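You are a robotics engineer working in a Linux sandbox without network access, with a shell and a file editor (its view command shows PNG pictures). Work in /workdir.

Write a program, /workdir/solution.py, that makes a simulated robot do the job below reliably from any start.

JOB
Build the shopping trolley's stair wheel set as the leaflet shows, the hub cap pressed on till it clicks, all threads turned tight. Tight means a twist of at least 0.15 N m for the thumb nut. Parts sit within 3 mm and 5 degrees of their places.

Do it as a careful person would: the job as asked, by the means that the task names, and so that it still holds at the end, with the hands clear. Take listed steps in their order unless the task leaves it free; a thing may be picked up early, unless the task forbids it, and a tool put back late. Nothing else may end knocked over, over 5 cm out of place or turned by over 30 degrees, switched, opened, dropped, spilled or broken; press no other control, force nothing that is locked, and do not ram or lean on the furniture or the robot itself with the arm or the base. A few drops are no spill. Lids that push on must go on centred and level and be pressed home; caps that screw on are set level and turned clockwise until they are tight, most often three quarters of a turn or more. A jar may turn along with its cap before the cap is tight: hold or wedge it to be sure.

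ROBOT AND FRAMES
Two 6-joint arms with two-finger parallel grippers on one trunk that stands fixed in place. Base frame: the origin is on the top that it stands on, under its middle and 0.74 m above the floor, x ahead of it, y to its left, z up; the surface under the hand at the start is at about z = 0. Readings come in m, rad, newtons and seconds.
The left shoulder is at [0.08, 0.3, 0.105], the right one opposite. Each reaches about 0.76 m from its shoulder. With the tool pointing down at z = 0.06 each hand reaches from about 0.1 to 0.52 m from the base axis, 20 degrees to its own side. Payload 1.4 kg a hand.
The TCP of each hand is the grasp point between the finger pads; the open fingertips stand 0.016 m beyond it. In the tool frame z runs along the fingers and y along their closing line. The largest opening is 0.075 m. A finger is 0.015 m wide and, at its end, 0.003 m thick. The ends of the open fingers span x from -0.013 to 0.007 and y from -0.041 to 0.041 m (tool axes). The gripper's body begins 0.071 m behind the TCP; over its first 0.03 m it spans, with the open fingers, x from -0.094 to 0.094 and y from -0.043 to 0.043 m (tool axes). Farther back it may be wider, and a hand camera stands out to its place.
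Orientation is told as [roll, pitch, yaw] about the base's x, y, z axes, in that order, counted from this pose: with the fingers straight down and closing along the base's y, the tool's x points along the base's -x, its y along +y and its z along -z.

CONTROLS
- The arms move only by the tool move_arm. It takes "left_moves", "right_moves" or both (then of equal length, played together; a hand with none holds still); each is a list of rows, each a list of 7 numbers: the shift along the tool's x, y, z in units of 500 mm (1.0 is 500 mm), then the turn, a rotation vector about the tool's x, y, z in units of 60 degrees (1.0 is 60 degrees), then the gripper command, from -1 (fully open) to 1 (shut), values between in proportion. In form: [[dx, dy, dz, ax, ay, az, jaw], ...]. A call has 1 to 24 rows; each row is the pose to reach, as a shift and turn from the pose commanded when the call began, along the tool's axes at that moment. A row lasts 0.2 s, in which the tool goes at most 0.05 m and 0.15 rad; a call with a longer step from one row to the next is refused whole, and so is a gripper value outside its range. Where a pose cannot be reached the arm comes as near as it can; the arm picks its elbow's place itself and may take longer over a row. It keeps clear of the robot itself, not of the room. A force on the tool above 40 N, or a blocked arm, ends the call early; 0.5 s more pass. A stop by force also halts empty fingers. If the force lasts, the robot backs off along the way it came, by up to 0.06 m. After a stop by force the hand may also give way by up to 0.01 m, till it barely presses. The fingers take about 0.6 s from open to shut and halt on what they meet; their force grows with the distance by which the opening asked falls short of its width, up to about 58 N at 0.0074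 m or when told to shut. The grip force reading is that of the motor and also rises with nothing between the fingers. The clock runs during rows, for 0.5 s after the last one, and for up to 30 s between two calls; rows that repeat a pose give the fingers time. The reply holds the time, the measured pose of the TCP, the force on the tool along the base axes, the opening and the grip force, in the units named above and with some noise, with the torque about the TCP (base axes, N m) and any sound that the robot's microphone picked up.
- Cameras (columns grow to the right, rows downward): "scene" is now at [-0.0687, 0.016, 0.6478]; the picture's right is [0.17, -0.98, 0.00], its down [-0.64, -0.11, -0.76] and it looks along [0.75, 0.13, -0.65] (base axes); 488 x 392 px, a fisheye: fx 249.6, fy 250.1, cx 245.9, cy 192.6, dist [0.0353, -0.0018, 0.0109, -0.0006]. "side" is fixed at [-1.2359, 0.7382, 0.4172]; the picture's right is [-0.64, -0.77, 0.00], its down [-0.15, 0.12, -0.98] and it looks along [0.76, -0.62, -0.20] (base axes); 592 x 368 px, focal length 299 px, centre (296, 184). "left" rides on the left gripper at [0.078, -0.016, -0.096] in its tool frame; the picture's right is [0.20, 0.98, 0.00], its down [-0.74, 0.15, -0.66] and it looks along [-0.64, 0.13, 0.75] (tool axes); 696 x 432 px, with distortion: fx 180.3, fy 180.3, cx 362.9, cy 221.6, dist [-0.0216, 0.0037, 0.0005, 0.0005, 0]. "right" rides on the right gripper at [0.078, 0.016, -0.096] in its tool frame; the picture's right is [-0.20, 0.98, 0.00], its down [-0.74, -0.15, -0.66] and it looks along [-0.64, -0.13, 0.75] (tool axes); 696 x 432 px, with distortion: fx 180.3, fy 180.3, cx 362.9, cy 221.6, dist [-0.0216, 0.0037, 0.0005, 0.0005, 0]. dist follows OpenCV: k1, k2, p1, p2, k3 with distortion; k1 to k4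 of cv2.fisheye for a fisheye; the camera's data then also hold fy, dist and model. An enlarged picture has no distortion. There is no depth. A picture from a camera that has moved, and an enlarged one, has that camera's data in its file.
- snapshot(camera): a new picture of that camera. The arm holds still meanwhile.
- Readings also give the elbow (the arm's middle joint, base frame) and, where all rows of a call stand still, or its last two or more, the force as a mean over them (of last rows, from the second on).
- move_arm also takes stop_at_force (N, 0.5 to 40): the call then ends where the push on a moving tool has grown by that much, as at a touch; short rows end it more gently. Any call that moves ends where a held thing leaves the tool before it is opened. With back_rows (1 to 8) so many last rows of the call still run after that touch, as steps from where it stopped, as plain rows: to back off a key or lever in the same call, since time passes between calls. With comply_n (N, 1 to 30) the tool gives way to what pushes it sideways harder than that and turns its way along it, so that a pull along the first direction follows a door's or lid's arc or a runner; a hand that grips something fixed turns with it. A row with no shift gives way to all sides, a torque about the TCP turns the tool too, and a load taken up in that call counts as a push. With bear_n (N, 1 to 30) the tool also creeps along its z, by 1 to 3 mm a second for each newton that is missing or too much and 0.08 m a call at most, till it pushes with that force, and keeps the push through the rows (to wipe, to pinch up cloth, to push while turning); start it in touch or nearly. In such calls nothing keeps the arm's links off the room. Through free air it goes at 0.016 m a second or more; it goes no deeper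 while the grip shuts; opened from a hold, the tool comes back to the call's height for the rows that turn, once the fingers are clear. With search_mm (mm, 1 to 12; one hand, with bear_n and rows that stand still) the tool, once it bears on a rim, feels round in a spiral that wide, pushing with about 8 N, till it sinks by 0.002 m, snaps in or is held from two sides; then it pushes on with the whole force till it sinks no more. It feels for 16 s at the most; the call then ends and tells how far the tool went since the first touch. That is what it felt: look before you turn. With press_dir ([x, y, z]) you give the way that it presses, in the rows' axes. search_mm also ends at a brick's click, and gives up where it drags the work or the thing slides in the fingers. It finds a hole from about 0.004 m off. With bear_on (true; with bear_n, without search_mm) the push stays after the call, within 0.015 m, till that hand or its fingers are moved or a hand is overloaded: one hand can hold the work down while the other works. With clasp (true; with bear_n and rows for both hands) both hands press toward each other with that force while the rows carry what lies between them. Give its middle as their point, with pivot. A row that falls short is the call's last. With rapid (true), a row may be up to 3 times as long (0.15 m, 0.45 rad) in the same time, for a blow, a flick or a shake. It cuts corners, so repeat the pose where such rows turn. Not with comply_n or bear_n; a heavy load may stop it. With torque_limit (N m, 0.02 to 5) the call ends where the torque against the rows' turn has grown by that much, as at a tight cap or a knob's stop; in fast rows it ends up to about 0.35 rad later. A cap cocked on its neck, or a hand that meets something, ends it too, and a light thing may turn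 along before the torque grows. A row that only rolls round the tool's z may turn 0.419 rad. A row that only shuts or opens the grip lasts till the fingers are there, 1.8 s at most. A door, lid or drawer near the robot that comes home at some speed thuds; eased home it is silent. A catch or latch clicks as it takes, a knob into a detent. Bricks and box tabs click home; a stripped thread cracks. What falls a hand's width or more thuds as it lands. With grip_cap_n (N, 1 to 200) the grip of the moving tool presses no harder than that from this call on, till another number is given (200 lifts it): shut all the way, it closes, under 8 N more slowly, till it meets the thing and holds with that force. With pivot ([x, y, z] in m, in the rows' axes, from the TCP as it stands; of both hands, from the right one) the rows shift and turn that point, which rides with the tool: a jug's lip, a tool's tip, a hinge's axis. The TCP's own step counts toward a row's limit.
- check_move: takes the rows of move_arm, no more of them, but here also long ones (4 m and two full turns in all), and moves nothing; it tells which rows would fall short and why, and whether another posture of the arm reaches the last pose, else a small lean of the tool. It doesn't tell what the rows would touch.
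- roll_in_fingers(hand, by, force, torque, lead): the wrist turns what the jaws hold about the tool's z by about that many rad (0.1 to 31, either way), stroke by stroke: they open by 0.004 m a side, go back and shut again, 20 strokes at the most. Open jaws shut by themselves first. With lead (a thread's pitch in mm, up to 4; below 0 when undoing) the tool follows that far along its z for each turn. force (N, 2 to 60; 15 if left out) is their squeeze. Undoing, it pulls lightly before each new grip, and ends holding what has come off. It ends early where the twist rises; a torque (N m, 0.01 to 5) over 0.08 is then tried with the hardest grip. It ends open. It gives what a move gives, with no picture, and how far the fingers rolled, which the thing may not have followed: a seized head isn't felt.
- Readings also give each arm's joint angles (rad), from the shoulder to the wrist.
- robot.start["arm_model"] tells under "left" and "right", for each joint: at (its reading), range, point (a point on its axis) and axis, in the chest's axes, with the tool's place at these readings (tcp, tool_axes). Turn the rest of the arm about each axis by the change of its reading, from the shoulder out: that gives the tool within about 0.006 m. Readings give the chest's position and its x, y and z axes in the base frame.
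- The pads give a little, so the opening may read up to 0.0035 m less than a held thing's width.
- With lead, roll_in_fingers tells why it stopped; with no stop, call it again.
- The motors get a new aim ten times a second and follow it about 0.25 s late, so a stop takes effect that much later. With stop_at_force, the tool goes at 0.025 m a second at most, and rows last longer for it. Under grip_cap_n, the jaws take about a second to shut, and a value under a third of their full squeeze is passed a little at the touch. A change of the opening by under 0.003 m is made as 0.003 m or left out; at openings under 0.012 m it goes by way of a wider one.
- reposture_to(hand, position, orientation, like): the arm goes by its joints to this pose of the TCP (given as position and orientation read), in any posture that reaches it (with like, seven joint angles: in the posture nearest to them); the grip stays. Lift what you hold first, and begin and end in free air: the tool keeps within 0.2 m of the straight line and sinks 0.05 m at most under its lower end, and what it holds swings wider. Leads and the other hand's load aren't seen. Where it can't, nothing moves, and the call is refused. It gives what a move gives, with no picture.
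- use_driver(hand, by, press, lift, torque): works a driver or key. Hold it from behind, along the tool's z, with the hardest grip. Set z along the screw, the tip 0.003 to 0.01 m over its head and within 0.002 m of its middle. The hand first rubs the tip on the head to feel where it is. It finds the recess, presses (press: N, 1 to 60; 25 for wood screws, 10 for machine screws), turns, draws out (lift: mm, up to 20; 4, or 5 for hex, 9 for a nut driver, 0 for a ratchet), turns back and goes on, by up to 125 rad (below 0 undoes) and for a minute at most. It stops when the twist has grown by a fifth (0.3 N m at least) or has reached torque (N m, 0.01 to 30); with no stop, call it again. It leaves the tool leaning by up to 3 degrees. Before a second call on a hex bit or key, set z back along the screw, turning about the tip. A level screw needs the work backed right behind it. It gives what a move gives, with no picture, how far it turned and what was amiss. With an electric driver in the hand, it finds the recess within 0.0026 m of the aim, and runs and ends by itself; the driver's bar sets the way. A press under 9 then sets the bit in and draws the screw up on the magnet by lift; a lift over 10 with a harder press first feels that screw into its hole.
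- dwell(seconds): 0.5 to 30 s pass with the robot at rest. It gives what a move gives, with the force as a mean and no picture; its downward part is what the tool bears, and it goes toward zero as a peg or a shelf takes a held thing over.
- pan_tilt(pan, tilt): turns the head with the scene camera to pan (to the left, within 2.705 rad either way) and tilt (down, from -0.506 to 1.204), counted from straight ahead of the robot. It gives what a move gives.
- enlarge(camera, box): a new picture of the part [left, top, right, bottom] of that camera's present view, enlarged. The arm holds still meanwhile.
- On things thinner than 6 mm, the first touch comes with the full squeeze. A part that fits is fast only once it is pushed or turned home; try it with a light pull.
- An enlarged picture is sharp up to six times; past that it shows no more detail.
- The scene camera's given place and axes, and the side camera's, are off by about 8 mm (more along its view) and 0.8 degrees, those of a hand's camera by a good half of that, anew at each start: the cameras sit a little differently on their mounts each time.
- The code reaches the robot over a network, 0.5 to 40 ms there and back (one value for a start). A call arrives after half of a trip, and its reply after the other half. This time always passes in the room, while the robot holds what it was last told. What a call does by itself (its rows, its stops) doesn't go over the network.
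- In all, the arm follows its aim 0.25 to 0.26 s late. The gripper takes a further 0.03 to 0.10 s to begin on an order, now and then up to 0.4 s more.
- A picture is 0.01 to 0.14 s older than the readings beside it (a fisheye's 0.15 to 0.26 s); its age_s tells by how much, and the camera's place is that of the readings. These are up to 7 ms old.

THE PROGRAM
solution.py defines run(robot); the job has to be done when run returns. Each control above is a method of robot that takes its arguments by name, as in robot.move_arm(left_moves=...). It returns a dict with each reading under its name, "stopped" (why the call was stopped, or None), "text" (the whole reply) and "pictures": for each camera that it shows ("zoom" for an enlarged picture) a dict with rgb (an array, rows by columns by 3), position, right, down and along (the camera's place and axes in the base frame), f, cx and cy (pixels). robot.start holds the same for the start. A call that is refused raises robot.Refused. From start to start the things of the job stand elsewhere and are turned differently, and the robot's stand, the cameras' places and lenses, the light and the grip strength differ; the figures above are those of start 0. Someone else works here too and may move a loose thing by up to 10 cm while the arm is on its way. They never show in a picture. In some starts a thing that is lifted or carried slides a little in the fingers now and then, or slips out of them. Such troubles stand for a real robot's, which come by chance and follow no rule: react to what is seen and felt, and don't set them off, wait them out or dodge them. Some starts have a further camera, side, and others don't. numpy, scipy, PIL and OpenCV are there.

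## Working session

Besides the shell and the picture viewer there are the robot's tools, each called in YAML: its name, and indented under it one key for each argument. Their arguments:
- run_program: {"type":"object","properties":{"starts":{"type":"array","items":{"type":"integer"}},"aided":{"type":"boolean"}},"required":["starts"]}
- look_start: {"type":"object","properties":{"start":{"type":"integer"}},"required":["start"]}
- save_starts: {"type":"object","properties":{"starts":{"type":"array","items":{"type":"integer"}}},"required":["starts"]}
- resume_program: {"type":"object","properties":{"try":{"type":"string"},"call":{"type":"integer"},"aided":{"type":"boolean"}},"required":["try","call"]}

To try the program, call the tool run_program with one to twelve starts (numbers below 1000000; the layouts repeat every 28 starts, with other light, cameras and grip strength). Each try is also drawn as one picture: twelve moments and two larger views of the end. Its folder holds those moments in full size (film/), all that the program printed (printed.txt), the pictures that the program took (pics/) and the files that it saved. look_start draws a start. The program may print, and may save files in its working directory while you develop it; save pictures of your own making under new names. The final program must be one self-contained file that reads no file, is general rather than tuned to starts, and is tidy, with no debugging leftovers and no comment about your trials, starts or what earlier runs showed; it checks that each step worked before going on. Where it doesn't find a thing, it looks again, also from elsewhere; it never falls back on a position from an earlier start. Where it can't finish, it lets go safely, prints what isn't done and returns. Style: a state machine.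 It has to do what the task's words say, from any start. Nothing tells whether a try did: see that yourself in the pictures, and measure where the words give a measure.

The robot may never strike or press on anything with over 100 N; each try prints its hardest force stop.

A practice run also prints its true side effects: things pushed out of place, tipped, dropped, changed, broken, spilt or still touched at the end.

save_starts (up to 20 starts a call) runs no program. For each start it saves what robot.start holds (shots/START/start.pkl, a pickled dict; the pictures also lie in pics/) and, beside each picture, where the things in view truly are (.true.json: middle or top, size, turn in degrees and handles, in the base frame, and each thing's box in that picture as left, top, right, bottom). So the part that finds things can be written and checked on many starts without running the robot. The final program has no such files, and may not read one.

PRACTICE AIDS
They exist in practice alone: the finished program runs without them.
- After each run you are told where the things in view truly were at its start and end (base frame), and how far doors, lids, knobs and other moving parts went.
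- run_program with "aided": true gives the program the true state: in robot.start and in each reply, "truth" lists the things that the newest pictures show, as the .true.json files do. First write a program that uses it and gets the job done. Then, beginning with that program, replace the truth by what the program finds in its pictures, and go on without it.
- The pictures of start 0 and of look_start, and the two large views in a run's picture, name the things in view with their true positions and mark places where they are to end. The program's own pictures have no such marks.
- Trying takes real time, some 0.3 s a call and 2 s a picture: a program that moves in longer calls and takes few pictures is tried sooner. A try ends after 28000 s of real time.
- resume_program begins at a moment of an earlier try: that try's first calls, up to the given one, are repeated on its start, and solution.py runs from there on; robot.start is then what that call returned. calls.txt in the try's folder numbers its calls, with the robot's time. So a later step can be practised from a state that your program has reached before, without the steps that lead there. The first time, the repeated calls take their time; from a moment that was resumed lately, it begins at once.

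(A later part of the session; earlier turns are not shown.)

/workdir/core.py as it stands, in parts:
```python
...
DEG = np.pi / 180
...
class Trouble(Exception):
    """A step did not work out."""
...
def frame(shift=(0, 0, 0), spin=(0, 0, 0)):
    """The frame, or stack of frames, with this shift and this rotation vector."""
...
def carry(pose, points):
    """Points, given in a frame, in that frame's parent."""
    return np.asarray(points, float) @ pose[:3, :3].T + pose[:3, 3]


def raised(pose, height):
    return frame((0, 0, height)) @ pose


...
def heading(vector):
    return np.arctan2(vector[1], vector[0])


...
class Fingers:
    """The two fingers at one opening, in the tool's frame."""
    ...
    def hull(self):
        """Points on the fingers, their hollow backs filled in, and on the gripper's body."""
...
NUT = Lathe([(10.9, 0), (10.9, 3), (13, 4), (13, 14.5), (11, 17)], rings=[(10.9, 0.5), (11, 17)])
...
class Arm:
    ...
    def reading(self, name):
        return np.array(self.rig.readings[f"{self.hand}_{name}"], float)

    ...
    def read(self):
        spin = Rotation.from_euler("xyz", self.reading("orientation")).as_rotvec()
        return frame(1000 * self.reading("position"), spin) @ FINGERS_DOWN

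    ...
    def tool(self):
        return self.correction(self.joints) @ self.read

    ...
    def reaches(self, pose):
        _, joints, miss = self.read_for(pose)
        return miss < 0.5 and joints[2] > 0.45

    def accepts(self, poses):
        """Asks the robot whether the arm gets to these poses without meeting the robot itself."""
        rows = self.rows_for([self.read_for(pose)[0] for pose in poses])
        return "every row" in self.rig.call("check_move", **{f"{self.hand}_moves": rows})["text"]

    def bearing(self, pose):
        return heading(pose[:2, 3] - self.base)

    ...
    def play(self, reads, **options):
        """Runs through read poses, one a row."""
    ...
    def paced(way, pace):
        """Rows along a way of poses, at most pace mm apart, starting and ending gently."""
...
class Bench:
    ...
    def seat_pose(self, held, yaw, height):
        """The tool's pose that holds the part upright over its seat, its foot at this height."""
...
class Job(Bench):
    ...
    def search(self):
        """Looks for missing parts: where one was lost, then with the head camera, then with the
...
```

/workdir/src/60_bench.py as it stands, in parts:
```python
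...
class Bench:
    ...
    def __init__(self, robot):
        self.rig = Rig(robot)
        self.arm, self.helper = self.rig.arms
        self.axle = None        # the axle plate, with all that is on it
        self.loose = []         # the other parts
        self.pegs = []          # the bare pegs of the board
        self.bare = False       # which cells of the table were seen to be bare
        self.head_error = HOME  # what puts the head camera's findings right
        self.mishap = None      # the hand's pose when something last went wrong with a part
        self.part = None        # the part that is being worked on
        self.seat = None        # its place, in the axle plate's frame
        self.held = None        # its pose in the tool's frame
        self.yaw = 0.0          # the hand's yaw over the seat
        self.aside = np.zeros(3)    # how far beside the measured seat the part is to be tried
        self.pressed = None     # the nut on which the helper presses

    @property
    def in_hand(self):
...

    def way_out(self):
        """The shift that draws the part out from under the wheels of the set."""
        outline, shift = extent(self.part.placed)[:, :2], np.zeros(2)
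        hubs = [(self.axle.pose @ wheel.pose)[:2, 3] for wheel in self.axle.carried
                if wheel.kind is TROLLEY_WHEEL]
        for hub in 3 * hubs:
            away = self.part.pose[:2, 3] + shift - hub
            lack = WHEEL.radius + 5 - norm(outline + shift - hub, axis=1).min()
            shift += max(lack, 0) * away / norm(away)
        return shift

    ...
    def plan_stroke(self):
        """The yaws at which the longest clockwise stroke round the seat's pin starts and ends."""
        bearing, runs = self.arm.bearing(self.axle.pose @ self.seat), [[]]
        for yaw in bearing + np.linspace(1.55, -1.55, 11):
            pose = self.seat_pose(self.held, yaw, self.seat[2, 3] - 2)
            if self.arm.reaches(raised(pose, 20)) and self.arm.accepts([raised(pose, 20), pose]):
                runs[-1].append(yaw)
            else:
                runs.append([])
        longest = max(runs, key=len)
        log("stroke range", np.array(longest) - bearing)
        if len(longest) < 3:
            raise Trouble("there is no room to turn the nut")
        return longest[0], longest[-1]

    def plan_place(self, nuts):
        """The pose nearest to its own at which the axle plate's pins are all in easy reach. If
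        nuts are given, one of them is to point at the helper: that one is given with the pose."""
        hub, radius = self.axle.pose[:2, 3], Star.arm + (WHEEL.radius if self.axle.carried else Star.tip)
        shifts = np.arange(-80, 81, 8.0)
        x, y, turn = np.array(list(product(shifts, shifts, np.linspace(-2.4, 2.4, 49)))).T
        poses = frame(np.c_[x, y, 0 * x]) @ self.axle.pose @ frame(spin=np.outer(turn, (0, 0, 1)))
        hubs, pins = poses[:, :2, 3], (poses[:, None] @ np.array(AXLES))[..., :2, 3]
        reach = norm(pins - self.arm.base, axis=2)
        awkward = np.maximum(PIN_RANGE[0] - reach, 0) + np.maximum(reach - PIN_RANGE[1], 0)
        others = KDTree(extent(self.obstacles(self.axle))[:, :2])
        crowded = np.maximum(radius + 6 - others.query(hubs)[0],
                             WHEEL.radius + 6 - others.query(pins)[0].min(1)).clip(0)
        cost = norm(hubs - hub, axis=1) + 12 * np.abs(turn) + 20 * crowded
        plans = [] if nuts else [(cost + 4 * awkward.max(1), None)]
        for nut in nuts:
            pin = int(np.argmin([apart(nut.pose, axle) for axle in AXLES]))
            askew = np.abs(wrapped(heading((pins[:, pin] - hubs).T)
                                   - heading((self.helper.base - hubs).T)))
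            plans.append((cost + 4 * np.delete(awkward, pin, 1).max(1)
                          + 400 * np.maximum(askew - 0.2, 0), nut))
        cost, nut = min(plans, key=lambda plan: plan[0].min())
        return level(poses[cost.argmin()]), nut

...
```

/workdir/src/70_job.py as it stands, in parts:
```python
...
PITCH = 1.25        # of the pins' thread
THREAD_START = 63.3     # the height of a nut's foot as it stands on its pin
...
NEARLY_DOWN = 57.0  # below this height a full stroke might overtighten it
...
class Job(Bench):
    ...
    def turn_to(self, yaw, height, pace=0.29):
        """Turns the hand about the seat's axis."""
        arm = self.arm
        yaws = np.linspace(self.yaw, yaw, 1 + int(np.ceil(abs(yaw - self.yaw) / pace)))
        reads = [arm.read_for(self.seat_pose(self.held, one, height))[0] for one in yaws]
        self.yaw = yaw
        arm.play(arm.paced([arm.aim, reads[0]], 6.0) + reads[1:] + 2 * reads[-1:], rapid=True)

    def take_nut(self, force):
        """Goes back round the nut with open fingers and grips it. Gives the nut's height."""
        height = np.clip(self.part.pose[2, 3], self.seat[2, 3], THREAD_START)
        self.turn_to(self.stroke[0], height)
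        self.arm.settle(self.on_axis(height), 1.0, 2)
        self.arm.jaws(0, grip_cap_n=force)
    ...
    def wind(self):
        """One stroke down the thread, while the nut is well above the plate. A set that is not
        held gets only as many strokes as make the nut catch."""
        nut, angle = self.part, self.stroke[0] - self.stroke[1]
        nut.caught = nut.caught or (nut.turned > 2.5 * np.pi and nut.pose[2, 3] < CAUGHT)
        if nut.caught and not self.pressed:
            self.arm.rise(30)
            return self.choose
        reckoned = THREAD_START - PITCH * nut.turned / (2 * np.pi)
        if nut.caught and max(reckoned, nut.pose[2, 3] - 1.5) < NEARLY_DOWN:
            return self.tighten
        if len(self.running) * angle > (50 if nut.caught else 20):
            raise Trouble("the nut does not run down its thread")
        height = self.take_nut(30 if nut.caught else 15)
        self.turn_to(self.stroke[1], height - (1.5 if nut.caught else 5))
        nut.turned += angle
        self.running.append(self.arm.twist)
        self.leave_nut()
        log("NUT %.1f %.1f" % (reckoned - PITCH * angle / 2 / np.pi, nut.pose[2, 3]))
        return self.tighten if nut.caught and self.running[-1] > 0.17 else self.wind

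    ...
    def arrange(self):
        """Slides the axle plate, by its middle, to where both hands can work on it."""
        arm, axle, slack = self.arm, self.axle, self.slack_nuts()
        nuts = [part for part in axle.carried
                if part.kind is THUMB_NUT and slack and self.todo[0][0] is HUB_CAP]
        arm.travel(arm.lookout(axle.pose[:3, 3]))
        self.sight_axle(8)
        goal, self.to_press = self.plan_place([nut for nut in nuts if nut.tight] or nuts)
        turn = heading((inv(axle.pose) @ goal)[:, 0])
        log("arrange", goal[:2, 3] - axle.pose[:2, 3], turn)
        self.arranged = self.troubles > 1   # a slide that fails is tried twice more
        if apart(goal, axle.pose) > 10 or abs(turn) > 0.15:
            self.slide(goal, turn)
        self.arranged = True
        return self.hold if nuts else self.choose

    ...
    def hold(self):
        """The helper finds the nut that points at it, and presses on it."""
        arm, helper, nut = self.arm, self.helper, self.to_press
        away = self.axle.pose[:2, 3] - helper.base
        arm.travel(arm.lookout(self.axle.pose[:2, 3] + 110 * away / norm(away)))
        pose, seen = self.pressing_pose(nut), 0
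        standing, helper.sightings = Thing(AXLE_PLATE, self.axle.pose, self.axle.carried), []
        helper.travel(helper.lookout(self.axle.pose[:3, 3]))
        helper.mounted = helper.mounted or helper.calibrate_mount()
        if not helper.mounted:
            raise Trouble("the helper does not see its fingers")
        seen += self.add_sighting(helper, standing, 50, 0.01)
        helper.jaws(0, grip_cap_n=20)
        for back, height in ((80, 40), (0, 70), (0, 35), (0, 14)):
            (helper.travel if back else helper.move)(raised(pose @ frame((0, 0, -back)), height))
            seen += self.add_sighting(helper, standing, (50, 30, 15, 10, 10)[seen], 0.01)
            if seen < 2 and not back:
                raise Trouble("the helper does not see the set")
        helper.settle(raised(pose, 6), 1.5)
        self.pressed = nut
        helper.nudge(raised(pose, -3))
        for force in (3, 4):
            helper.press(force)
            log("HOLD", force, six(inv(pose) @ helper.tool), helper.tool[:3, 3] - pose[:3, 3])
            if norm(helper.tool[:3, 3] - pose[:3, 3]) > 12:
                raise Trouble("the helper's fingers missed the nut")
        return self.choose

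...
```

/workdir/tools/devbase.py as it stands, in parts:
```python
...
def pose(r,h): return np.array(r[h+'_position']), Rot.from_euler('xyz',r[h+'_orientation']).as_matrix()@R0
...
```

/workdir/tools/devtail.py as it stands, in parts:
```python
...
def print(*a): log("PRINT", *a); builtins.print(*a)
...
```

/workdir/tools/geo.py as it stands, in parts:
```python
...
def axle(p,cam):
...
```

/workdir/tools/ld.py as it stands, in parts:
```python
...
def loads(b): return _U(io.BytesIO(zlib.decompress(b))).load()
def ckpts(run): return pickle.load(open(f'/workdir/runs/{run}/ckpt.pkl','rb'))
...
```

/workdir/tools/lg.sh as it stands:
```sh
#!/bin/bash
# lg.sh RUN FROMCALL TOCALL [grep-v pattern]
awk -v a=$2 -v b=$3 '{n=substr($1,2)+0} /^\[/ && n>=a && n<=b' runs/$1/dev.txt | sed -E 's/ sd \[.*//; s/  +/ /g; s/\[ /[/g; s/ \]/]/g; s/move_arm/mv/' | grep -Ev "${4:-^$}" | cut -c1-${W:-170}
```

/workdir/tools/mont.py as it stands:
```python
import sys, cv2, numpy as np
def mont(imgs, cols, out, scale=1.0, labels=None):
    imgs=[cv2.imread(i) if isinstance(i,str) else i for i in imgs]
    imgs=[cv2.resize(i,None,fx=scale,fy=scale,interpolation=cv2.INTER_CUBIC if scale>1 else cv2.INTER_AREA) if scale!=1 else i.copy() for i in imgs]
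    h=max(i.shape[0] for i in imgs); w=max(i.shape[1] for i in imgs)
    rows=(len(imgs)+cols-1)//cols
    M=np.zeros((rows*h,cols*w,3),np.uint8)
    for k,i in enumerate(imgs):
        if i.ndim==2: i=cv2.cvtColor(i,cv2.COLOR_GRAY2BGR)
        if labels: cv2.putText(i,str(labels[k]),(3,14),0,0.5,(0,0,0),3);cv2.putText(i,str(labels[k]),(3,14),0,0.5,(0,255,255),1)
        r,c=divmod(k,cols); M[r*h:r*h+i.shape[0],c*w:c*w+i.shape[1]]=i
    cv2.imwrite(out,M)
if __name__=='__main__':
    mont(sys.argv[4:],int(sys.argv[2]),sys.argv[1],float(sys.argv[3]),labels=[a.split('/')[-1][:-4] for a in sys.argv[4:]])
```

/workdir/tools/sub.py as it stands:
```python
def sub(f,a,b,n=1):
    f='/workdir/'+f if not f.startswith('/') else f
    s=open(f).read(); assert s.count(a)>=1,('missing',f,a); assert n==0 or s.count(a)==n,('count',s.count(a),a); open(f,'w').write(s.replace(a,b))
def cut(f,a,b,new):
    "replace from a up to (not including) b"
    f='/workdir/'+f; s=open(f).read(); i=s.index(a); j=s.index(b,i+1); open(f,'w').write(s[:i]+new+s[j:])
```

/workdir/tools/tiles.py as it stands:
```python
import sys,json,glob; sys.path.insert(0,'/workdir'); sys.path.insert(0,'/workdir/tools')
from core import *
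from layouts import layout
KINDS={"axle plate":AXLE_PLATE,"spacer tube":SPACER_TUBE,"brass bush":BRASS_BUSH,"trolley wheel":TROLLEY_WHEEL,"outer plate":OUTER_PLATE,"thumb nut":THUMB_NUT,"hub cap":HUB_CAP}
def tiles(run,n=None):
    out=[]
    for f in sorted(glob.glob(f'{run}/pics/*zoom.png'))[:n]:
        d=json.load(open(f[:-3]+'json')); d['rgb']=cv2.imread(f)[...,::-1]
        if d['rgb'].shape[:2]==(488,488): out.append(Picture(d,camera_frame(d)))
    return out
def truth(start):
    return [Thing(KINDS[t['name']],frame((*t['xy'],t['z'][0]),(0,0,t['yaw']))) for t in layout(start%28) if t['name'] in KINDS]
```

```bash
cd /workdir; W=200 tools/lg.sh 029_start85 787 822 "foot|STATE wind" | cut -c1-150; cat > /tmp/t9.py <<'E'
import sys; sys.path.insert(0,'/workdir/tools')
from ld import *
import core
from core import *
ck=ckpts('029_start85')
for c in sorted(ck):
    if 780<c<822:
        j,name,_=loads(ck[c])
        top=j.axle.pose@raised(j.pressed.pose,NUT.height)
        tip=carry(j.helper.tool,(1.5,0,15))
        print(c,name,carry(frame(spin=(0,0,-j.helper.bearing(top))),tip-top[:3,3]),j.helper.reading('wrist_force'), top[:3,3], 'aim-read',j.helper.aim[:3,3]-j.helper.read[:3,3], j.arm.tool[:3,3], heading(-j.arm.tool[:,0])/DEG, j.helper.bearing(top)/DEG)
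E
python3 /tmp/t9.py; R=runs/029_start85; python3 tools/mont.py /tmp/m.png 2 1.0 $(ls $R/fit*_c79[0-9].jpg $R/fit*_c80[0-9].jpg $R/fit*_c81[0-4].jpg | sed -n '1p;3p;5p;7p')
```

```text
[787 833s] mv 5 [225.7 336.4 105.9] F [-0.2, -0.4, -0.7] M [0.03, 0.0, -0.02] w 40.2 0.1 
[787 833s] STATE choose thumb nut
[787 833s] STATE reach_nut thumb nut
[798 833s] stroke range [1.55 1.24 0.93 0.62 0.31 0. -0.31 -0.62 -0.93 -1.24 -1.55]
[799 836s] mv 9 [302.2 267.8 106.9] F [0.2, 0.5, 0.0] M [0.01, 0.03, -0.03] w 40.2 0.1 
[800 836s] fit 250 sight<sight_axle match 0.75 n 132 step [-1.48 -0.95 0.02 -0.24 -0.12 0.11]
[800 836s] fit 251 sight_seated<check_nut match 0.97 n 32 step [0.19 -0.44 1.89 0.13 0.14 -0.]
[800 836s] SITS thumb nut [0.19 -0.44 6.12 0.13 0.14 -0.] T(11,-2,0.3|z62 y130)
[801 837s] mv 4 [302.7 264.7 96.5] F [0.8, -0.4, -0.5] M [-0.02, 0.0, 0.02] w 40.2 0.1 
[802 838s] mv 2 [303.2 264.9 96.2] F [-0.8, -0.4, 0.3] M [0.03, 0.04, 0.02] w 40.2 0.0 
[803 840s] mv 5 {'rapid': True} [303.2 265. 83.7] F [-0.1, 0.5, 0.8] M [0.03, 0.03, 0.03] w 40.2 0.1 
[804 841s] mv 1 {'grip_cap_n': 30} [303.5 264.9 82.8] F [-0.2, -0.3, 0.9] M [-0.04, -0.07, -0.04] w 24.6 29.2 
[805 844s] mv 14 {'rapid': True} [308.1 269.9 79.7] F [3.1, 0.6, 2.4] M [0.08, 0.2, 0.05] w 24.6 29.1 
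[806 845s] mv 1 [307.6 269.2 79.5] F [1.8, 0.1, 0.7] M [0.02, -0.04, 0.03] w 39.6 0.0 
[807 845s] fit 252 sight<sight_axle match 0.88 n 181 step [-0.26 -5.42 0.55 -0.38 -0.18 -3.09]
[807 845s] fit 253 sight_seated<leave_nut match 0.88 n 35 step [0.07 -0.17 -2.84 0.06 0.01 0.]
[807 845s] SITS thumb nut [0.07 -0.17 3.28 0.06 0.01 0.] T(11,0,-0.9|z61 y-48)
[807 845s] NUT 60.8 59.3
[808 849s] mv 14 {'rapid': True} [307.2 263.3 79.4] F [1.4, 0.2, 0.8] M [-0.02, -0.03, 0.0] w 39.6 0.1 
[809 850s] mv 2 [306.4 263.5 79.2] F [-0.3, -0.6, -0.9] M [0.0, 0.02, 0.0] w 39.6 0.3 
[810 851s] mv 2 [307.1 263.4 80.1] F [0.0, 0.0, -0.8] M [-0.02, -0.02, 0.01] w 39.6 0.0 
[811 852s] mv 1 {'grip_cap_n': 30} [307.9 263.7 80.7] F [-0.5, -0.3, 0.6] M [0.02, -0.03, -0.01] w 24.9 28.8 
[812 856s] mv 15 {'rapid': True} [308.2 268.7 77.5] F [1.7, 0.7, 1.7] M [-0.08, 0.05, 0.04] w 24.6 28.9 
[813 856s] mv 1 [308.3 267.6 77.5] F [0.8, -0.2, 1.1] M [0.05, 0.04, 0.01] w 39.6 0.1 
[814 856s] fit 254 sight<sight_axle match 0.82 n 169 step [-0.01 -0.11 0.61 -0.37 -0.22 0.11]
[814 856s] fit 255 sight_seated<leave_nut match 0.80 n 32 step [0.02 -0.18 -0.64 0.06 0.01 0.]
[814 856s] SITS thumb nut [0.02 -0.18 2.64 0.06 0.01 0.] T(11,-1,-0.5|z60 y134)
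[814 856s] NUT 60.2 58.6
[815 860s] mv 14 {'rapid': True} [308.6 262.3 78.8] F [2.4, -0.3, 0.9] M [-0.04, -0.04, -0.08] w 39.6 0.0 
[816 861s] mv 2 [308.1 264. 79.1] F [1.7, 0.0, -0.5] M [0.01, -0.03, -0.01] w 39.6 0.0 
[817 862s] mv 1 {'grip_cap_n': 30} [308.1 264.7 80.3] F [0.7, -0.6, 0.4] M [0.02, -0.01, -0.02] w 24.9 28.8 
[818 866s] mv 14 {'rapid': True} [308.1 268. 77.2] F [1.2, -0.2, 2.2] M [-0.03, 0.11, 0.04] w 24.9 28.0 
[819 867s] mv 1 [308.1 268. 77.2] F [0.8, 0.6, 1.0] M [0.02, 0.04, 0.01] w 39.9 0.0 
[820 867s] fit 256 sight<sight_axle match 0.84 n 174 step [0.02 0.13 0.45 -0.41 -0.22 0.05]
[820 867s] fit 257 sight_seated<leave_nut match 0.90 n 36 step [0.03 -0.13 -0.57 0.05 -0.01 0.]
[820 867s] SITS thumb nut [0.03 -0.13 2.07 0.05 -0.01 0.] T(11,-1,-1.2|z60 y-43)
[820 867s] NUT 59.6 58.1
[821 870s] mv 14 {'rapid': True} [308.7 262.5 78.3] F [1.0, -0.2, 0.6] M [0.01, 0.03, 0.01] w 39.9 0.1 
[822 871s] mv 2 [308.9 265. 79.6] F [2.2, -0.8, 1.4] M [-0.03, -0.01, 0.0] w 39.9 0.1 
787 reach_nut [ 2.6 -1.7 -2.7] [-0.6  0.3  7. ] [214.2 238.1  78.2] aim-read [ -5.4 -36.3 -66.3] [235.1 343.  104.6] 53.14985539660096 74.00895797492812
802 wind [ 3.7 -0.1 -2.1] [-0.7  0.7  6.8] [215.4 236.6  77.6] aim-read [ -5.4 -36.3 -66.3] [313.8 267.9  95.7] 82.09441860881662 73.84816067012991
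807 wind [-24.2   4.1 -42.9] [-0.1  0.6  3.3] [218.1 240.1  78. ] aim-read [  1.4 -16.1 -27. ] [318.  267.4  81.3] -95.50323829625776 73.67773889083988
814 wind [-23.9   3.6 -42.7] [-0.3  0.8  2.4] [218.3 240.   78. ] aim-read [  0.7 -16.2 -27.2] [318.7 265.8  79.2] -95.39796668565702 73.65502094481549
820 wind [-23.6   3.1 -42.5] [0.3 0.  3.8] [218.2 240.   77.8] aim-read [  0.3 -16.2 -27.2] [318.6 266.2  78.8] -95.13226516756257 73.66760062082396ls: cannot access 'runs/029_start85/fit*_c79[0-9].jpg': No such file or directory
```

View /tmp/m.png

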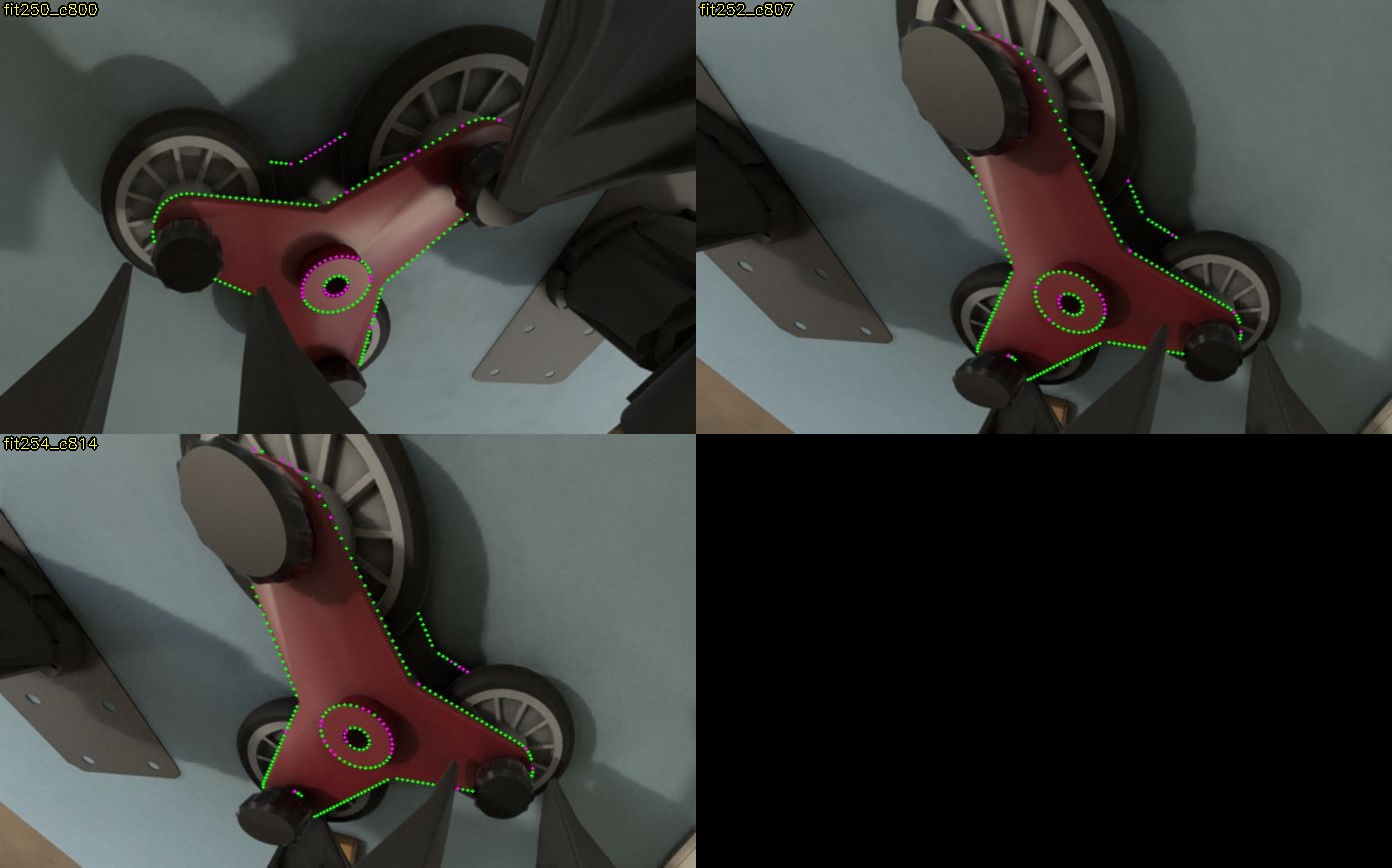

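```bash
cd /workdir; cat > /tmp/t10.py <<'E'
import sys; sys.path.insert(0,'/workdir/tools')
from ld import *
import core
from core import *
def box(x0,x1,y,z0,z1): return np.array(list(product(np.arange(x0,x1+1,6),np.linspace(-y,y,2*int(y/6)+1),np.arange(z0,z1-1,-6))))
cam=box(45,94,22,-75,-120); body=box(-43,43,43,-71,-140); full=box(-94,94,43,-71,-101)
for run in sorted(glob.glob('runs/029_start*')):
    run=os.path.basename(run)
    if run.endswith('92'): continue
    ck=ckpts(run); done=set()
    for c in sorted(ck):
        j,name,_=loads(ck[c])
        if j.pressed is None or name!='wind' or (j.stroke[0]) in done: continue
        done.add(j.stroke[0])
        H=j.helper.tool; res=[]
        for mine,its in ((np.r_[cam,body],np.r_[cam,body,Fingers(0).hull()[:1152]]),(full,full)):
            T=KDTree(carry(H,its)); ys=np.linspace(*j.stroke,21)
            d=[T.query(carry(j.seat_pose(j.held,y,56),mine))[0].min() for y in ys]
            res.append('%3.0f@%2d'%(min(d),np.argmin(d)))
        print(run[9:],c,res,'len %.2f'%(j.stroke[0]-j.stroke[1]),'helper cam side',np.round(H[:3,0],1),end=' | ' if len(done)%2 else '\n')
    print()
E
python3 /tmp/t10.py | grep -v '^$'
```

```text
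102 749 [' 27@ 1', ' 17@20'] len 3.10 helper cam side [-1.   0.3 -0. ] | 102 833 [' 44@ 3', ' 37@ 8'] len 3.10 helper cam side [-1.   0.3 -0. ]
102 953 [' 43@ 7', ' 36@ 8'] len 3.10 helper cam side [-1.   0.3 -0. ] | 
103 691 [' 29@ 3', ' 19@19'] len 3.10 helper cam side [-0.9  0.4 -0. ] | 103 774 [' 42@ 1', ' 33@20'] len 3.10 helper cam side [-0.9  0.4 -0. ]
103 890 [' 29@ 0', ' 19@20'] len 3.10 helper cam side [-0.9  0.4 -0. ] | 
104 711 [' 15@ 0', '  4@19'] len 3.10 helper cam side [-1.   0.3 -0. ] | 104 798 [' 47@ 1', ' 41@20'] len 3.10 helper cam side [-1.   0.3 -0. ]
104 923 [' 36@ 4', ' 27@20'] len 3.10 helper cam side [-0.9  0.3 -0. ] | 
105 757 [' 21@ 0', ' 11@17'] len 3.10 helper cam side [-0.9  0.3 -0. ] | 105 845 [' 43@ 1', ' 35@17'] len 3.10 helper cam side [-0.9  0.3 -0. ]
105 964 [' 42@ 1', ' 33@17'] len 3.10 helper cam side [-0.9  0.3 -0. ] | 
107 788 [' 44@ 6', ' 37@ 7'] len 3.10 helper cam side [-1.   0.3 -0. ] | 107 873 [' 22@ 4', ' 12@20'] len 3.10 helper cam side [-1.   0.3 -0. ]
107 989 [' 44@ 3', ' 38@ 7'] len 3.10 helper cam side [-1.   0.3 -0. ] | 
83 724 [' 27@ 1', ' 17@20'] len 3.10 helper cam side [-1.   0.3 -0. ] | 83 802 [' 42@ 2', ' 36@20'] len 3.10 helper cam side [-1.   0.3 -0. ]
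83 921 [' 41@ 2', ' 35@20'] len 3.10 helper cam side [-1.   0.3 -0. ] | 
84 719 [' 41@ 3', ' 35@ 2'] len 3.10 helper cam side [-1.   0.3 -0. ] | 84 804 [' 25@ 1', ' 14@20'] len 3.10 helper cam side [-1.   0.3 -0. ]
84 919 [' 34@ 6', ' 28@ 2'] len 3.10 helper cam side [-1.   0.3 -0. ] | 
85 713 [' 47@ 1', ' 40@20'] len 3.10 helper cam side [-1.   0.3 -0. ] | 85 802 ['  9@ 0', '  1@ 5'] len 3.10 helper cam side [-1.   0.3 -0. ]
85 1017 [' 26@ 1', ' 17@20'] len 3.10 helper cam side [-0.9  0.5 -0. ] | 85 1064 [' 25@ 1', ' 15@20'] len 3.10 helper cam side [-0.9  0.5 -0. ]
85 1112 [' 28@ 1', ' 19@20'] len 3.10 helper cam side [-0.9  0.5 -0. ] | 85 1160 [' 29@ 2', ' 20@20'] len 3.10 helper cam side [-0.9  0.5 -0. ]
85 1207 [' 29@ 1', ' 20@20'] len 3.10 helper cam side [-0.9  0.4 -0. ] | 
86 790 [' 40@ 1', ' 33@17'] len 3.10 helper cam side [-0.8  0.6 -0. ] | 86 879 [' 31@ 0', ' 20@17'] len 3.10 helper cam side [-0.8  0.6 -0. ]
86 997 [' 25@ 0', ' 12@17'] len 3.10 helper cam side [-0.8  0.6 -0. ] | 
96 769 [' 42@ 4', ' 35@20'] len 3.10 helper cam side [-0.9  0.4 -0. ] | 96 859 [' 28@ 0', ' 17@20'] len 3.10 helper cam side [-0.9  0.4 -0. ]
96 983 [' 25@ 3', ' 13@20'] len 3.10 helper cam side [-0.9  0.4 -0. ] | 
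98 722 [' 19@ 0', '  9@19'] len 3.10 helper cam side [-1.   0.3 -0. ] | 98 805 [' 47@ 5', ' 41@20'] len 3.10 helper cam side [-1.   0.3 -0. ]
98 927 [' 42@ 2', ' 35@20'] len 3.10 helper cam side [-1.   0.3 -0. ] | 
```

View /workdir/runs/029_start85/film.png

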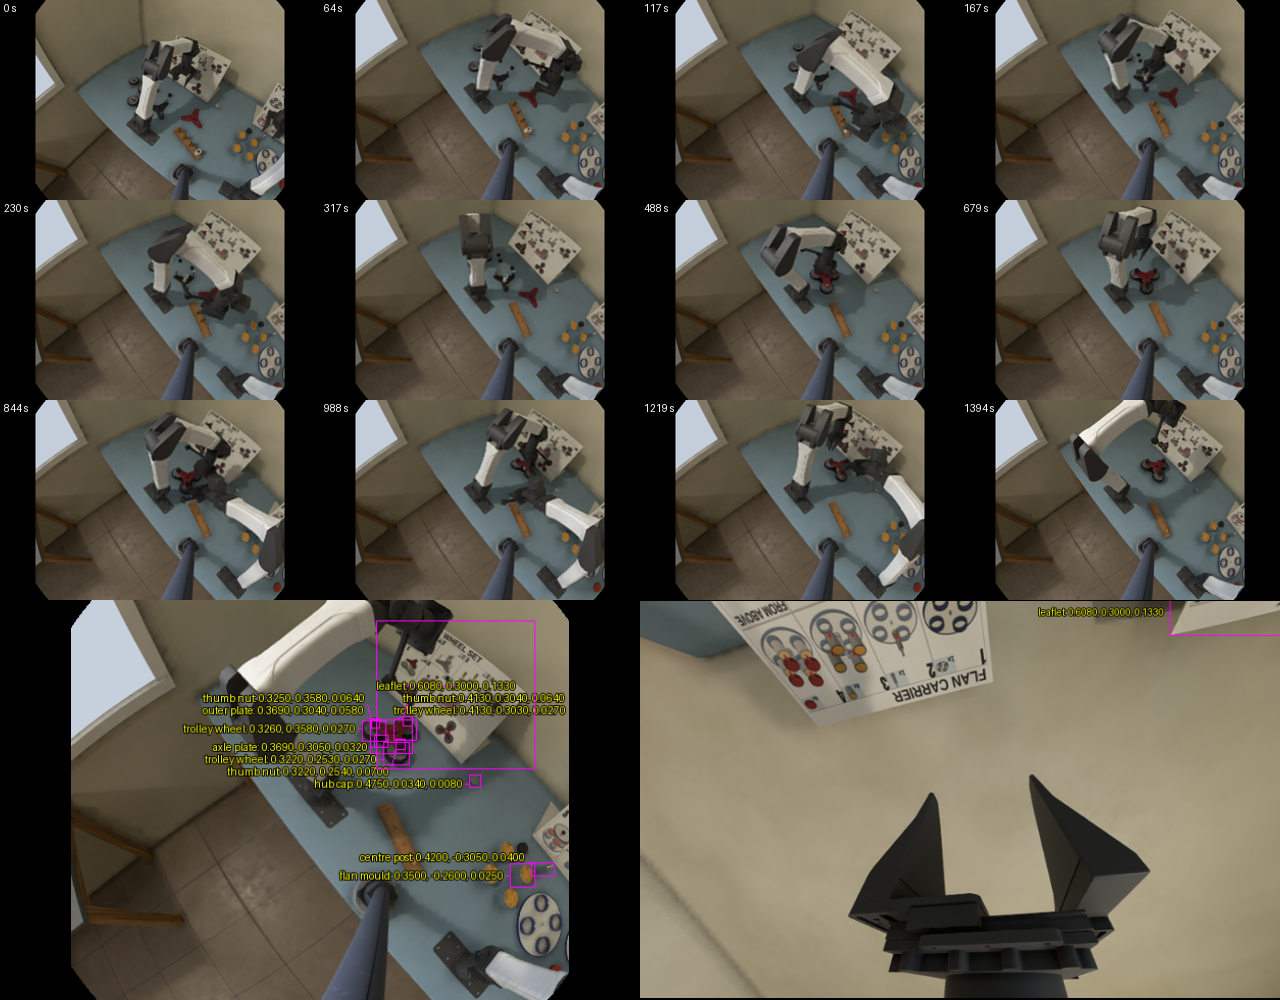

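```bash
cd /workdir; cat > /tmp/t10.py <<'E'
import sys; sys.path.insert(0,'/workdir/tools')
from ld import *
import core
from core import *
hull=Fingers(40).hull(); hull0=Fingers(0).hull()
for run in sorted(glob.glob('runs/029_start*')):
    run=os.path.basename(run)
    if run.endswith('92'): continue
    ck=ckpts(run); done=set()
    for c in sorted(ck):
        j,name,_=loads(ck[c])
        if j.pressed is None or name!='wind' or (j.stroke[0]) in done: continue
        done.add(j.stroke[0])
        T=KDTree(carry(j.helper.tool,hull0)); ys=np.linspace(*j.stroke,11)
        d=[T.query(carry(j.seat_pose(j.held,y,54),hull))[0].min() for y in ys]
        if min(d)<22: print(run[9:],c,np.round(d).astype(int))
E
python3 /tmp/t10.py | grep -v '^$'
```

```text
102 749 [17 21 21 17 23 37 58 61 52 25 16]
103 691 [20 27 19 22 32 51 63 60 36 20 19]
103 890 [19 24 22 19 28 55 59 49 35 25 18]
104 711 [ 7 11  4  9 22 41 51 49 29  6  6]
105 757 [16 11 16 29 49 56 51 25 10 12 17]
107 873 [12 20 13 13 22 39 58 57 44 15 11]
83 724 [18 25 18 18 28 44 61 61 42 20 16]
84 804 [15 20 18 16 23 37 59 60 50 21 14]
85 802 [ 2  1  2  3 15 36 41 39 24  4  1]
85 1017 [17 21 20 17 23 37 59 60 50 23 16]
85 1064 [15 20 19 16 22 36 58 59 50 23 15]
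85 1112 [19 22 23 19 24 38 60 62 53 26 18]
85 1160 [19 24 23 19 25 39 61 62 51 26 19]
85 1207 [19 23 24 19 25 39 61 63 53 27 19]
86 879 [27 21 25 47 61 49 38 29 21 22 27]
86 997 [20 14 17 42 58 47 35 23 14 14 20]
96 859 [17 20 21 17 23 51 57 45 33 24 17]
96 983 [14 18 17 14 23 51 57 48 34 21 13]
98 722 [10 18 10 11 21 38 54 54 37 10  9]
```

```bash
cd /workdir; cat > /tmp/e3.py <<'E'
import sys; sys.path.insert(0,'/workdir/tools')
from sub import *
B='src/60_bench.py'; J='src/70_job.py'
sub(B,'''        self.pressed = None     # the nut on which the helper presses
''','''        self.pressed = None     # the nut on which the helper presses
        self.post = None        # the helper's pose for that
''')
sub(B,'''            if self.arm.reaches(raised(pose, 20)) and self.arm.accepts([raised(pose, 20), pose]):
''','''            if (self.arm.reaches(raised(pose, 20)) and self.clear_of_helper(pose)
                    and self.arm.accepts([raised(pose, 20), pose])):
''')
sub(B,'''    def way_out(self):''','''    def clear_of_helper(self, pose):
        other = KDTree(carry(self.helper.tool, Fingers(0).hull()))
        return other.query(carry(pose, Fingers(40).hull()))[0].min() > 10

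    def way_out(self):''')
sub(B,'np.maximum(askew - 0.2, 0)','np.maximum(askew - 0.08, 0)')
sub(J,'abs(turn) > 0.15','abs(turn) > 0.12')
sub(J,'''        arm.play(arm.paced([arm.aim, reads[0]], 6.0) + reads[1:] + 2 * reads[-1:], rapid=True)
''','''        arm.play(arm.paced([arm.aim, reads[0]], 6.0) + reads[1:] + 2 * reads[-1:], rapid=True)
        self.check_helper(20)

    def check_helper(self, within):
        if self.pressed and norm(self.helper.tool[:3, 3] - self.post[:3, 3]) > within:
            raise Trouble("the helper's fingers are not on their nut")
''')
sub(J,'''        self.pressed = nut
''','''        self.pressed, self.post = nut, pose
''')
sub(J,'''            if norm(helper.tool[:3, 3] - pose[:3, 3]) > 12:
                raise Trouble("the helper's fingers missed the nut")
''','''            self.check_helper(12)
''')
sub(J,'''        reckoned = THREAD_START - PITCH * nut.turned / (2 * np.pi)
        if nut.caught and max(reckoned, nut.pose[2, 3] - 1.5) < NEARLY_DOWN:
''','''        reckoned = THREAD_START - PITCH * nut.turned / (2 * np.pi)
        if nut.caught and np.clip(reckoned, nut.pose[2, 3] - 1.5, nut.pose[2, 3] + 1.5) < NEARLY_DOWN:
''')
E
python3 /tmp/e3.py; grep -ho "heard:[^|]*" runs/029_start*/dev.txt | sort | uniq -c; for s in 86 105 83 84 96 98 102 103 104 107; do echo -n "$s: "; grep -E "TWIST|STATE choose thumb" runs/029_start$s/dev.txt | grep -B1 "STATE choose" | grep TWIST | awk '{printf "%s ", $NF}'; grep -c "STATE regrip" runs/029_start$s/dev.txt | tr '\n' ' '; grep -c "STATE back_off" runs/029_start$s/dev.txt| tr '\n' ' '; grep -c SLID runs/029_start$s/dev.txt| tr '\n' ' '; grep "heard: snap" runs/029_start$s/dev.txt | grep -o "F \[[^]]*\]"; done; python3 - <<'E'
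import re,glob
for f in sorted(glob.glob('/workdir/runs/029_start*/dev.txt')):
    L=[l for l in open(f)]; out=[]
    for i,l in enumerate(L):
        if 'STATE tighten' in l:
            n=[x for x in L[:i] if 'NUT' in x][-1].split()[-2:]
            tw=0;last=0;seat=None
            for x in L[i+1:]:
                if 'STATE' in x: break
                if 'TWIST' in x:
                    a,t=map(float,x.split()[-2:]); tw+=(-a if -a<last else -a-last); last=-a
            out.append('%s/%s:%.1f'%(*n,tw))
    print(f[-11:-8],out)
E
```

```text
     10 heard: snap
86: 0.30 0.36 0.27 0 0 2 F [0.6, -0.2, 17.3]
105: 0.27 0.29 0.35 1 0 5 F [-2.8, 1.5, 19.6]
83: 0.27 0.36 0.27 0 1 4 F [1.3, -0.8, 16.3]
84: 0.30 0.36 0.27 0 1 4 F [1.4, -0.5, 20.1]
96: 0.30 0.31 0.32 0 3 3 F [-0.4, -1.3, 17.2]
98: 0.39 0.29 0.39 0 0 7 F [1.3, 0.2, 12.6]
102: 0.29 0.27 0.30 0 0 7 F [-0.5, -0.1, 17.4]
103: 0.27 0.33 0.30 0 0 6 F [1.6, -0.6, 15.4]
104: 0.33 0.33 0.33 0 0 4 F [1.6, 0.8, 20.0]
107: 0.33 0.38 0.39 0 0 2 F [-0.9, 0.2, 14.3]
102 ['56.5/56.8:3.8', '56.5/56.9:3.6', '56.5/55.3:4.0']
103 ['56.5/55.9:3.6', '56.5/56.4:3.7', '56.5/56.6:3.8']
104 ['56.5/56.3:3.6', '56.5/56.1:3.7', '56.5/56.4:3.8']
105 ['56.5/57.4:3.7', '56.5/57.6:3.7', '56.5/56.7:4.0']
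107 ['56.5/56.3:3.6', '56.5/56.8:3.6', '56.5/55.8:3.8']
t83 ['56.5/56.0:3.6', '56.5/56.0:4.1', '56.5/55.8:3.7']
t84 ['56.5/56.0:3.7', '56.5/55.1:3.4', '56.5/56.5:3.9']
t85 ['56.5/55.5:3.9', '56.5/55.0:6.1']
t86 ['56.5/56.0:3.7', '56.5/57.5:3.9', '56.5/57.6:4.2']
t92 []
t96 ['56.5/55.6:3.8', '56.5/56.9:3.8', '56.5/56.8:3.9']
t98 ['56.5/56.3:3.7', '56.5/56.8:3.8', '56.5/56.4:3.8']
```

```bash
cd /workdir; python3 - <<'E'
import re,glob
for f in sorted(glob.glob('/workdir/runs/02[4-9]_start*/dev.txt')):
    L=[l for l in open(f)]
    for i,l in enumerate(L):
        if 'PRINT' in l and ('left the tool' in l or 'no longer' in l or 'not in the fingers' in l) and 'wind' not in l:
            st=[x for x in L[:i] if 'STATE' in x][-1].split('STATE')[1].strip()
            mv=[x for x in L[:i] if 'move_arm' in x][-1]
            z=re.search(r'\[([^\]]*)\] F',mv)[1].split()[-1]
            nx=[re.sub(r' +',' ',x.split('] ',1)[1].strip())[:70] for x in L[i:] if 'verified True' in x][:1]
            print(f[14:26],l.split()[0],st,'z',z,'LEFT' if 'left the tool' in l else 'moved' if 'longer' in l else 'notin',nx)
E
grep -h calibration runs/029_start*/dev.txt | awk '{n=substr($1,2)+0; if(n<60) print int($4*10)/10}' | sort -n | uniq -c | tail -4; python3 -m pyflakes --version
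```

```text
024_start56/ [173 bring brass bush z 128.4 LEFT ['verified True brass bush T(3,-9,0.2|z12 y-132)']
024_start56/ [418 approach outer plate z 56.9 moved ['verified True outer plate T(3,-12,-0.0|z0 y2)']
024_start56/ [483 approach thumb nut z 52.6 moved ['verified True thumb nut T(10,-10,0.0|z0 y-114)']
024_start58/ [116 approach spacer tube z 97.7 moved ['verified True spacer tube T(-2,-13,0.0|z12 y-58)']
024_start68/ [260 approach wheel z 77.6 moved ['verified True wheel T(-17,6,0.7|z0 y-121)']
024_start79/ [315 approach wheel z 80. moved ['verified True wheel T(2,6,0.2|z0 y-94)']
024_start81/ [328 bring wheel z 127.8 LEFT ['verified True wheel T(2,0,0.0|z0 y-106)']
025_start77/ [425 approach outer plate z 59.1 moved ['verified True outer plate T(12,-2,0.5|z0 y10)']
025_start79/ [490 approach outer plate z 52.1 moved ['verified True outer plate T(3,0,0.2|z0 y20)']
027_start60/ [461 grasp outer plate z 56.6 LEFT ['verified True outer plate T(-12,-3,0.0|z0 y-14)']
027_start61/ [239 bring brass bush z 131.4 LEFT []
027_start63/ [425 bring outer plate z 121.1 LEFT ['verified True outer plate T(4,-1,0.3|z0 y6)']
027_start71/ [357 approach wheel z 79.4 moved ['verified True wheel T(7,-1,0.4|z0 y-70)']
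027_start72/ [722 approach thumb nut z 49.7 moved ['verified True thumb nut T(-1,3,0.1|z0 y-87)']
028_start86/ [103 approach spacer tube z 82.4 moved ['verified True spacer tube T(16,-4,-0.2|z12 y-58)']
029_start102 [553 approach thumb nut z 54.6 moved ['verified True thumb nut T(6,2,-0.1|z0 y-92)']
029_start104 [1003 approach hub cap z 57.2 moved ['verified True hub cap T(-22,-7,0.1|z0 y-89)']
029_start107 [351 grasp wheel z 81.3 LEFT ['verified True wheel T(5,4,0.6|z0 y-112)']
029_start107 [457 approach outer plate z 57.3 moved ['verified True outer plate T(5,2,0.2|z0 y20)']
029_start83/ [369 approach wheel z 79.4 moved ['verified True wheel T(-5,3,0.7|z0 y-60)']
029_start85/ [911 tighten thumb nut z 77.9 notin []
029_start98/ [373 bring wheel z 139.9 LEFT ['verified True wheel T(-1,2,0.4|z0 y-99)']
      1 1.2
      3 2.2
      2 2.4
      1 2.8
python3.13: No module named pyflakes
```

```bash
cd /workdir; for f in runs/02[789]_start*/dev.txt; do echo -n "${f:5:12} $(grep calibration $f | awk '{n=substr($1,2)+0; if(n<60) printf "%.1f ", $4}' | awk '{print $NF, "n" NF}'); "; done; echo; grep -E "calibration|recognise|plates" $(grep -lE "^\[[0-5]?[0-9] .*calibration 2\.[2-9]" runs/029*/dev.txt) | sed -E 's/ sd \[.*//; s/  +/ /g' | awk '{n=substr($1,2)+0; if(n<60) print}' | cut -c1-150 | head -40
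```

```text
027_start105 1.1 n9; 027_start109 1.0 n9; 027_start59/ 0.9 n9; 027_start60/ 1.0 n9; 027_start61/ 0.9 n9; 027_start63/ 0.8 n9; 027_start65/ 1.0 n9; 027_start67/ 1.0 n9; 027_start69/ 1.1 n9; 027_start71/ 0.8 n9; 027_start72/ 0.9 n9; 027_start86/ 1.1 n9; 028_start109 0.8 n9; 028_start69/ 1.0 n9; 028_start73/ 1.0 n9; 028_start74/ 0.9 n9; 028_start75/ 1.1 n9; 028_start76/ 1.3 n9; 028_start78/ 1.0 n9; 028_start80/ 1.0 n9; 028_start82/ 0.8 n9; 028_start86/ 1.6 n9; 029_start102 0.9 n9; 029_start103 1.0 n9; 029_start104 1.1 n9; 029_start105 1.1 n9; 029_start107 0.8 n8; 029_start83/ 1.0 n9; 029_start84/ 1.0 n9; 029_start85/ 0.9 n9; 029_start86/ 2.9 n9; 029_start92/ 0.8 n5; 029_start96/ 1.1 n9; 029_start98/ 0.9 n9; 
[23 54s] fit 2 recognise<add_sighting match 1.00 n 283 step [14.57 13.21 4.44 0.75 0.26 5.63]
[23 54s] fit 3 recognise<add_sighting match 1.00 n 283 step [-0. 0. 0. 0.01 -0. 0. ]
[23 54s] calibration 0.4672854885439655 [-1.85 -0.27 2.07 -3.13 -4.9 0.43 0.05 -0.91 0.12]
[26 59s] fit 4 recognise<add_sighting match 0.99 n 279 step [ 1.53 0.47 0.15 0.14 0.31 -0.11]
[26 59s] fit 5 recognise<add_sighting match 0.99 n 279 step [-0. -0. 0. 0. 0. 0.]
[26 59s] calibration 0.5979555630791751 [-1.78 -0.22 1.93 -3.16 -4.52 1.28 0.04 -0.9 0.12]
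[29 65s] fit 6 recognise<add_sighting match 0.91 n 257 step [ 2.44 0.54 0.6 -0.01 0.24 0.36]
[29 65s] fit 7 recognise<add_sighting match 0.91 n 257 step [-0. -0. -0. -0. 0. -0.]
[29 65s] calibration 0.8534575494153259 [-1.83 -0.02 1.27 -2.67 -4.36 2.37 0.07 -0.94 0.23]
[32 69s] fit 8 recognise<add_sighting match 0.94 n 218 step [-0.12 6.72 4.18 -0.67 0.09 -0.17]
[32 69s] fit 9 recognise<add_sighting match 0.94 n 219 step [ 0. -0. -0. -0. -0. 0.]
[32 69s] calibration 2.2347575293486934 [-1.6 -1.96 1.8 -3.54 -3.79 3.32 -0.28 -0.92 1.38]
[35 72s] fit 10 recognise<add_sighting match 0.99 n 279 step [ 1.87 2.66 -2.04 -0.12 0.14 0.17]
[35 72s] fit 11 recognise<add_sighting match 0.99 n 279 step [-0. 0. 0. 0. 0. -0.]
[35 72s] calibration 2.400204308525038 [-1.76 -1.08 1.73 -3.81 -4.33 1.86 -0.17 -0.92 1.1 ]
[38 75s] fit 12 recognise<add_sighting match 0.88 n 296 step [ 2.78 21.37 7.61 -1.04 -0.66 0.07]
[38 75s] fit 13 recognise<add_sighting match 0.89 n 298 step [ 0. -0. -0. -0.01 0. 0. ]
[38 75s] calibration 2.4742840677906623 [-1.42 -2.75 6.4 -6.1 -4.16 1.88 -0.18 -0.71 0.7 ]
[41 80s] fit 14 recognise<add_sighting match 0.79 n 307 step [-0.28 -2.39 -0.52 0.11 -0.47 -0.48]
[41 80s] fit 15 recognise<add_sighting match 0.79 n 308 step [ 0. -0. 0. -0.01 -0.01 0. ]
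[41 80s] calibration 2.2287957651582926 [-1.78 -1.29 4.65 -5.64 -4.25 2.1 0.09 -0.58 0.51]
[45 88s] fit 16 recognise<add_sighting match 0.83 n 320 step [-0.4 -0.16 -0.36 -0.47 0.05 0.46]
[45 88s] fit 17 recognise<add_sighting match 0.83 n 320 step [ 0. 0. 0. -0. 0. 0.]
[45 88s] calibration 2.248978003084358 [-1.72 -0.95 4.27 -5.35 -4.22 1.97 0.17 -0.62 0.42]
[48 92s] fit 18 recognise<add_sighting match 0.85 n 242 step [ 1.61 -4.15 -2.32 -0.35 0.22 -0.12]
[48 92s] fit 19 recognise<add_sighting match 0.85 n 242 step [-0. 0. 0. -0. -0. 0.]
[48 92s] calibration 2.8961173081841216 [-1.77 0.3 0.88 -3.18 -4.37 2.24 0.33 -0.72 0.26]
[48 92s] plates T(12,-4,0.0|z0 y14) T(14,-5,0.0|z0 y3) head [19.64 -9.95 0. ]
```

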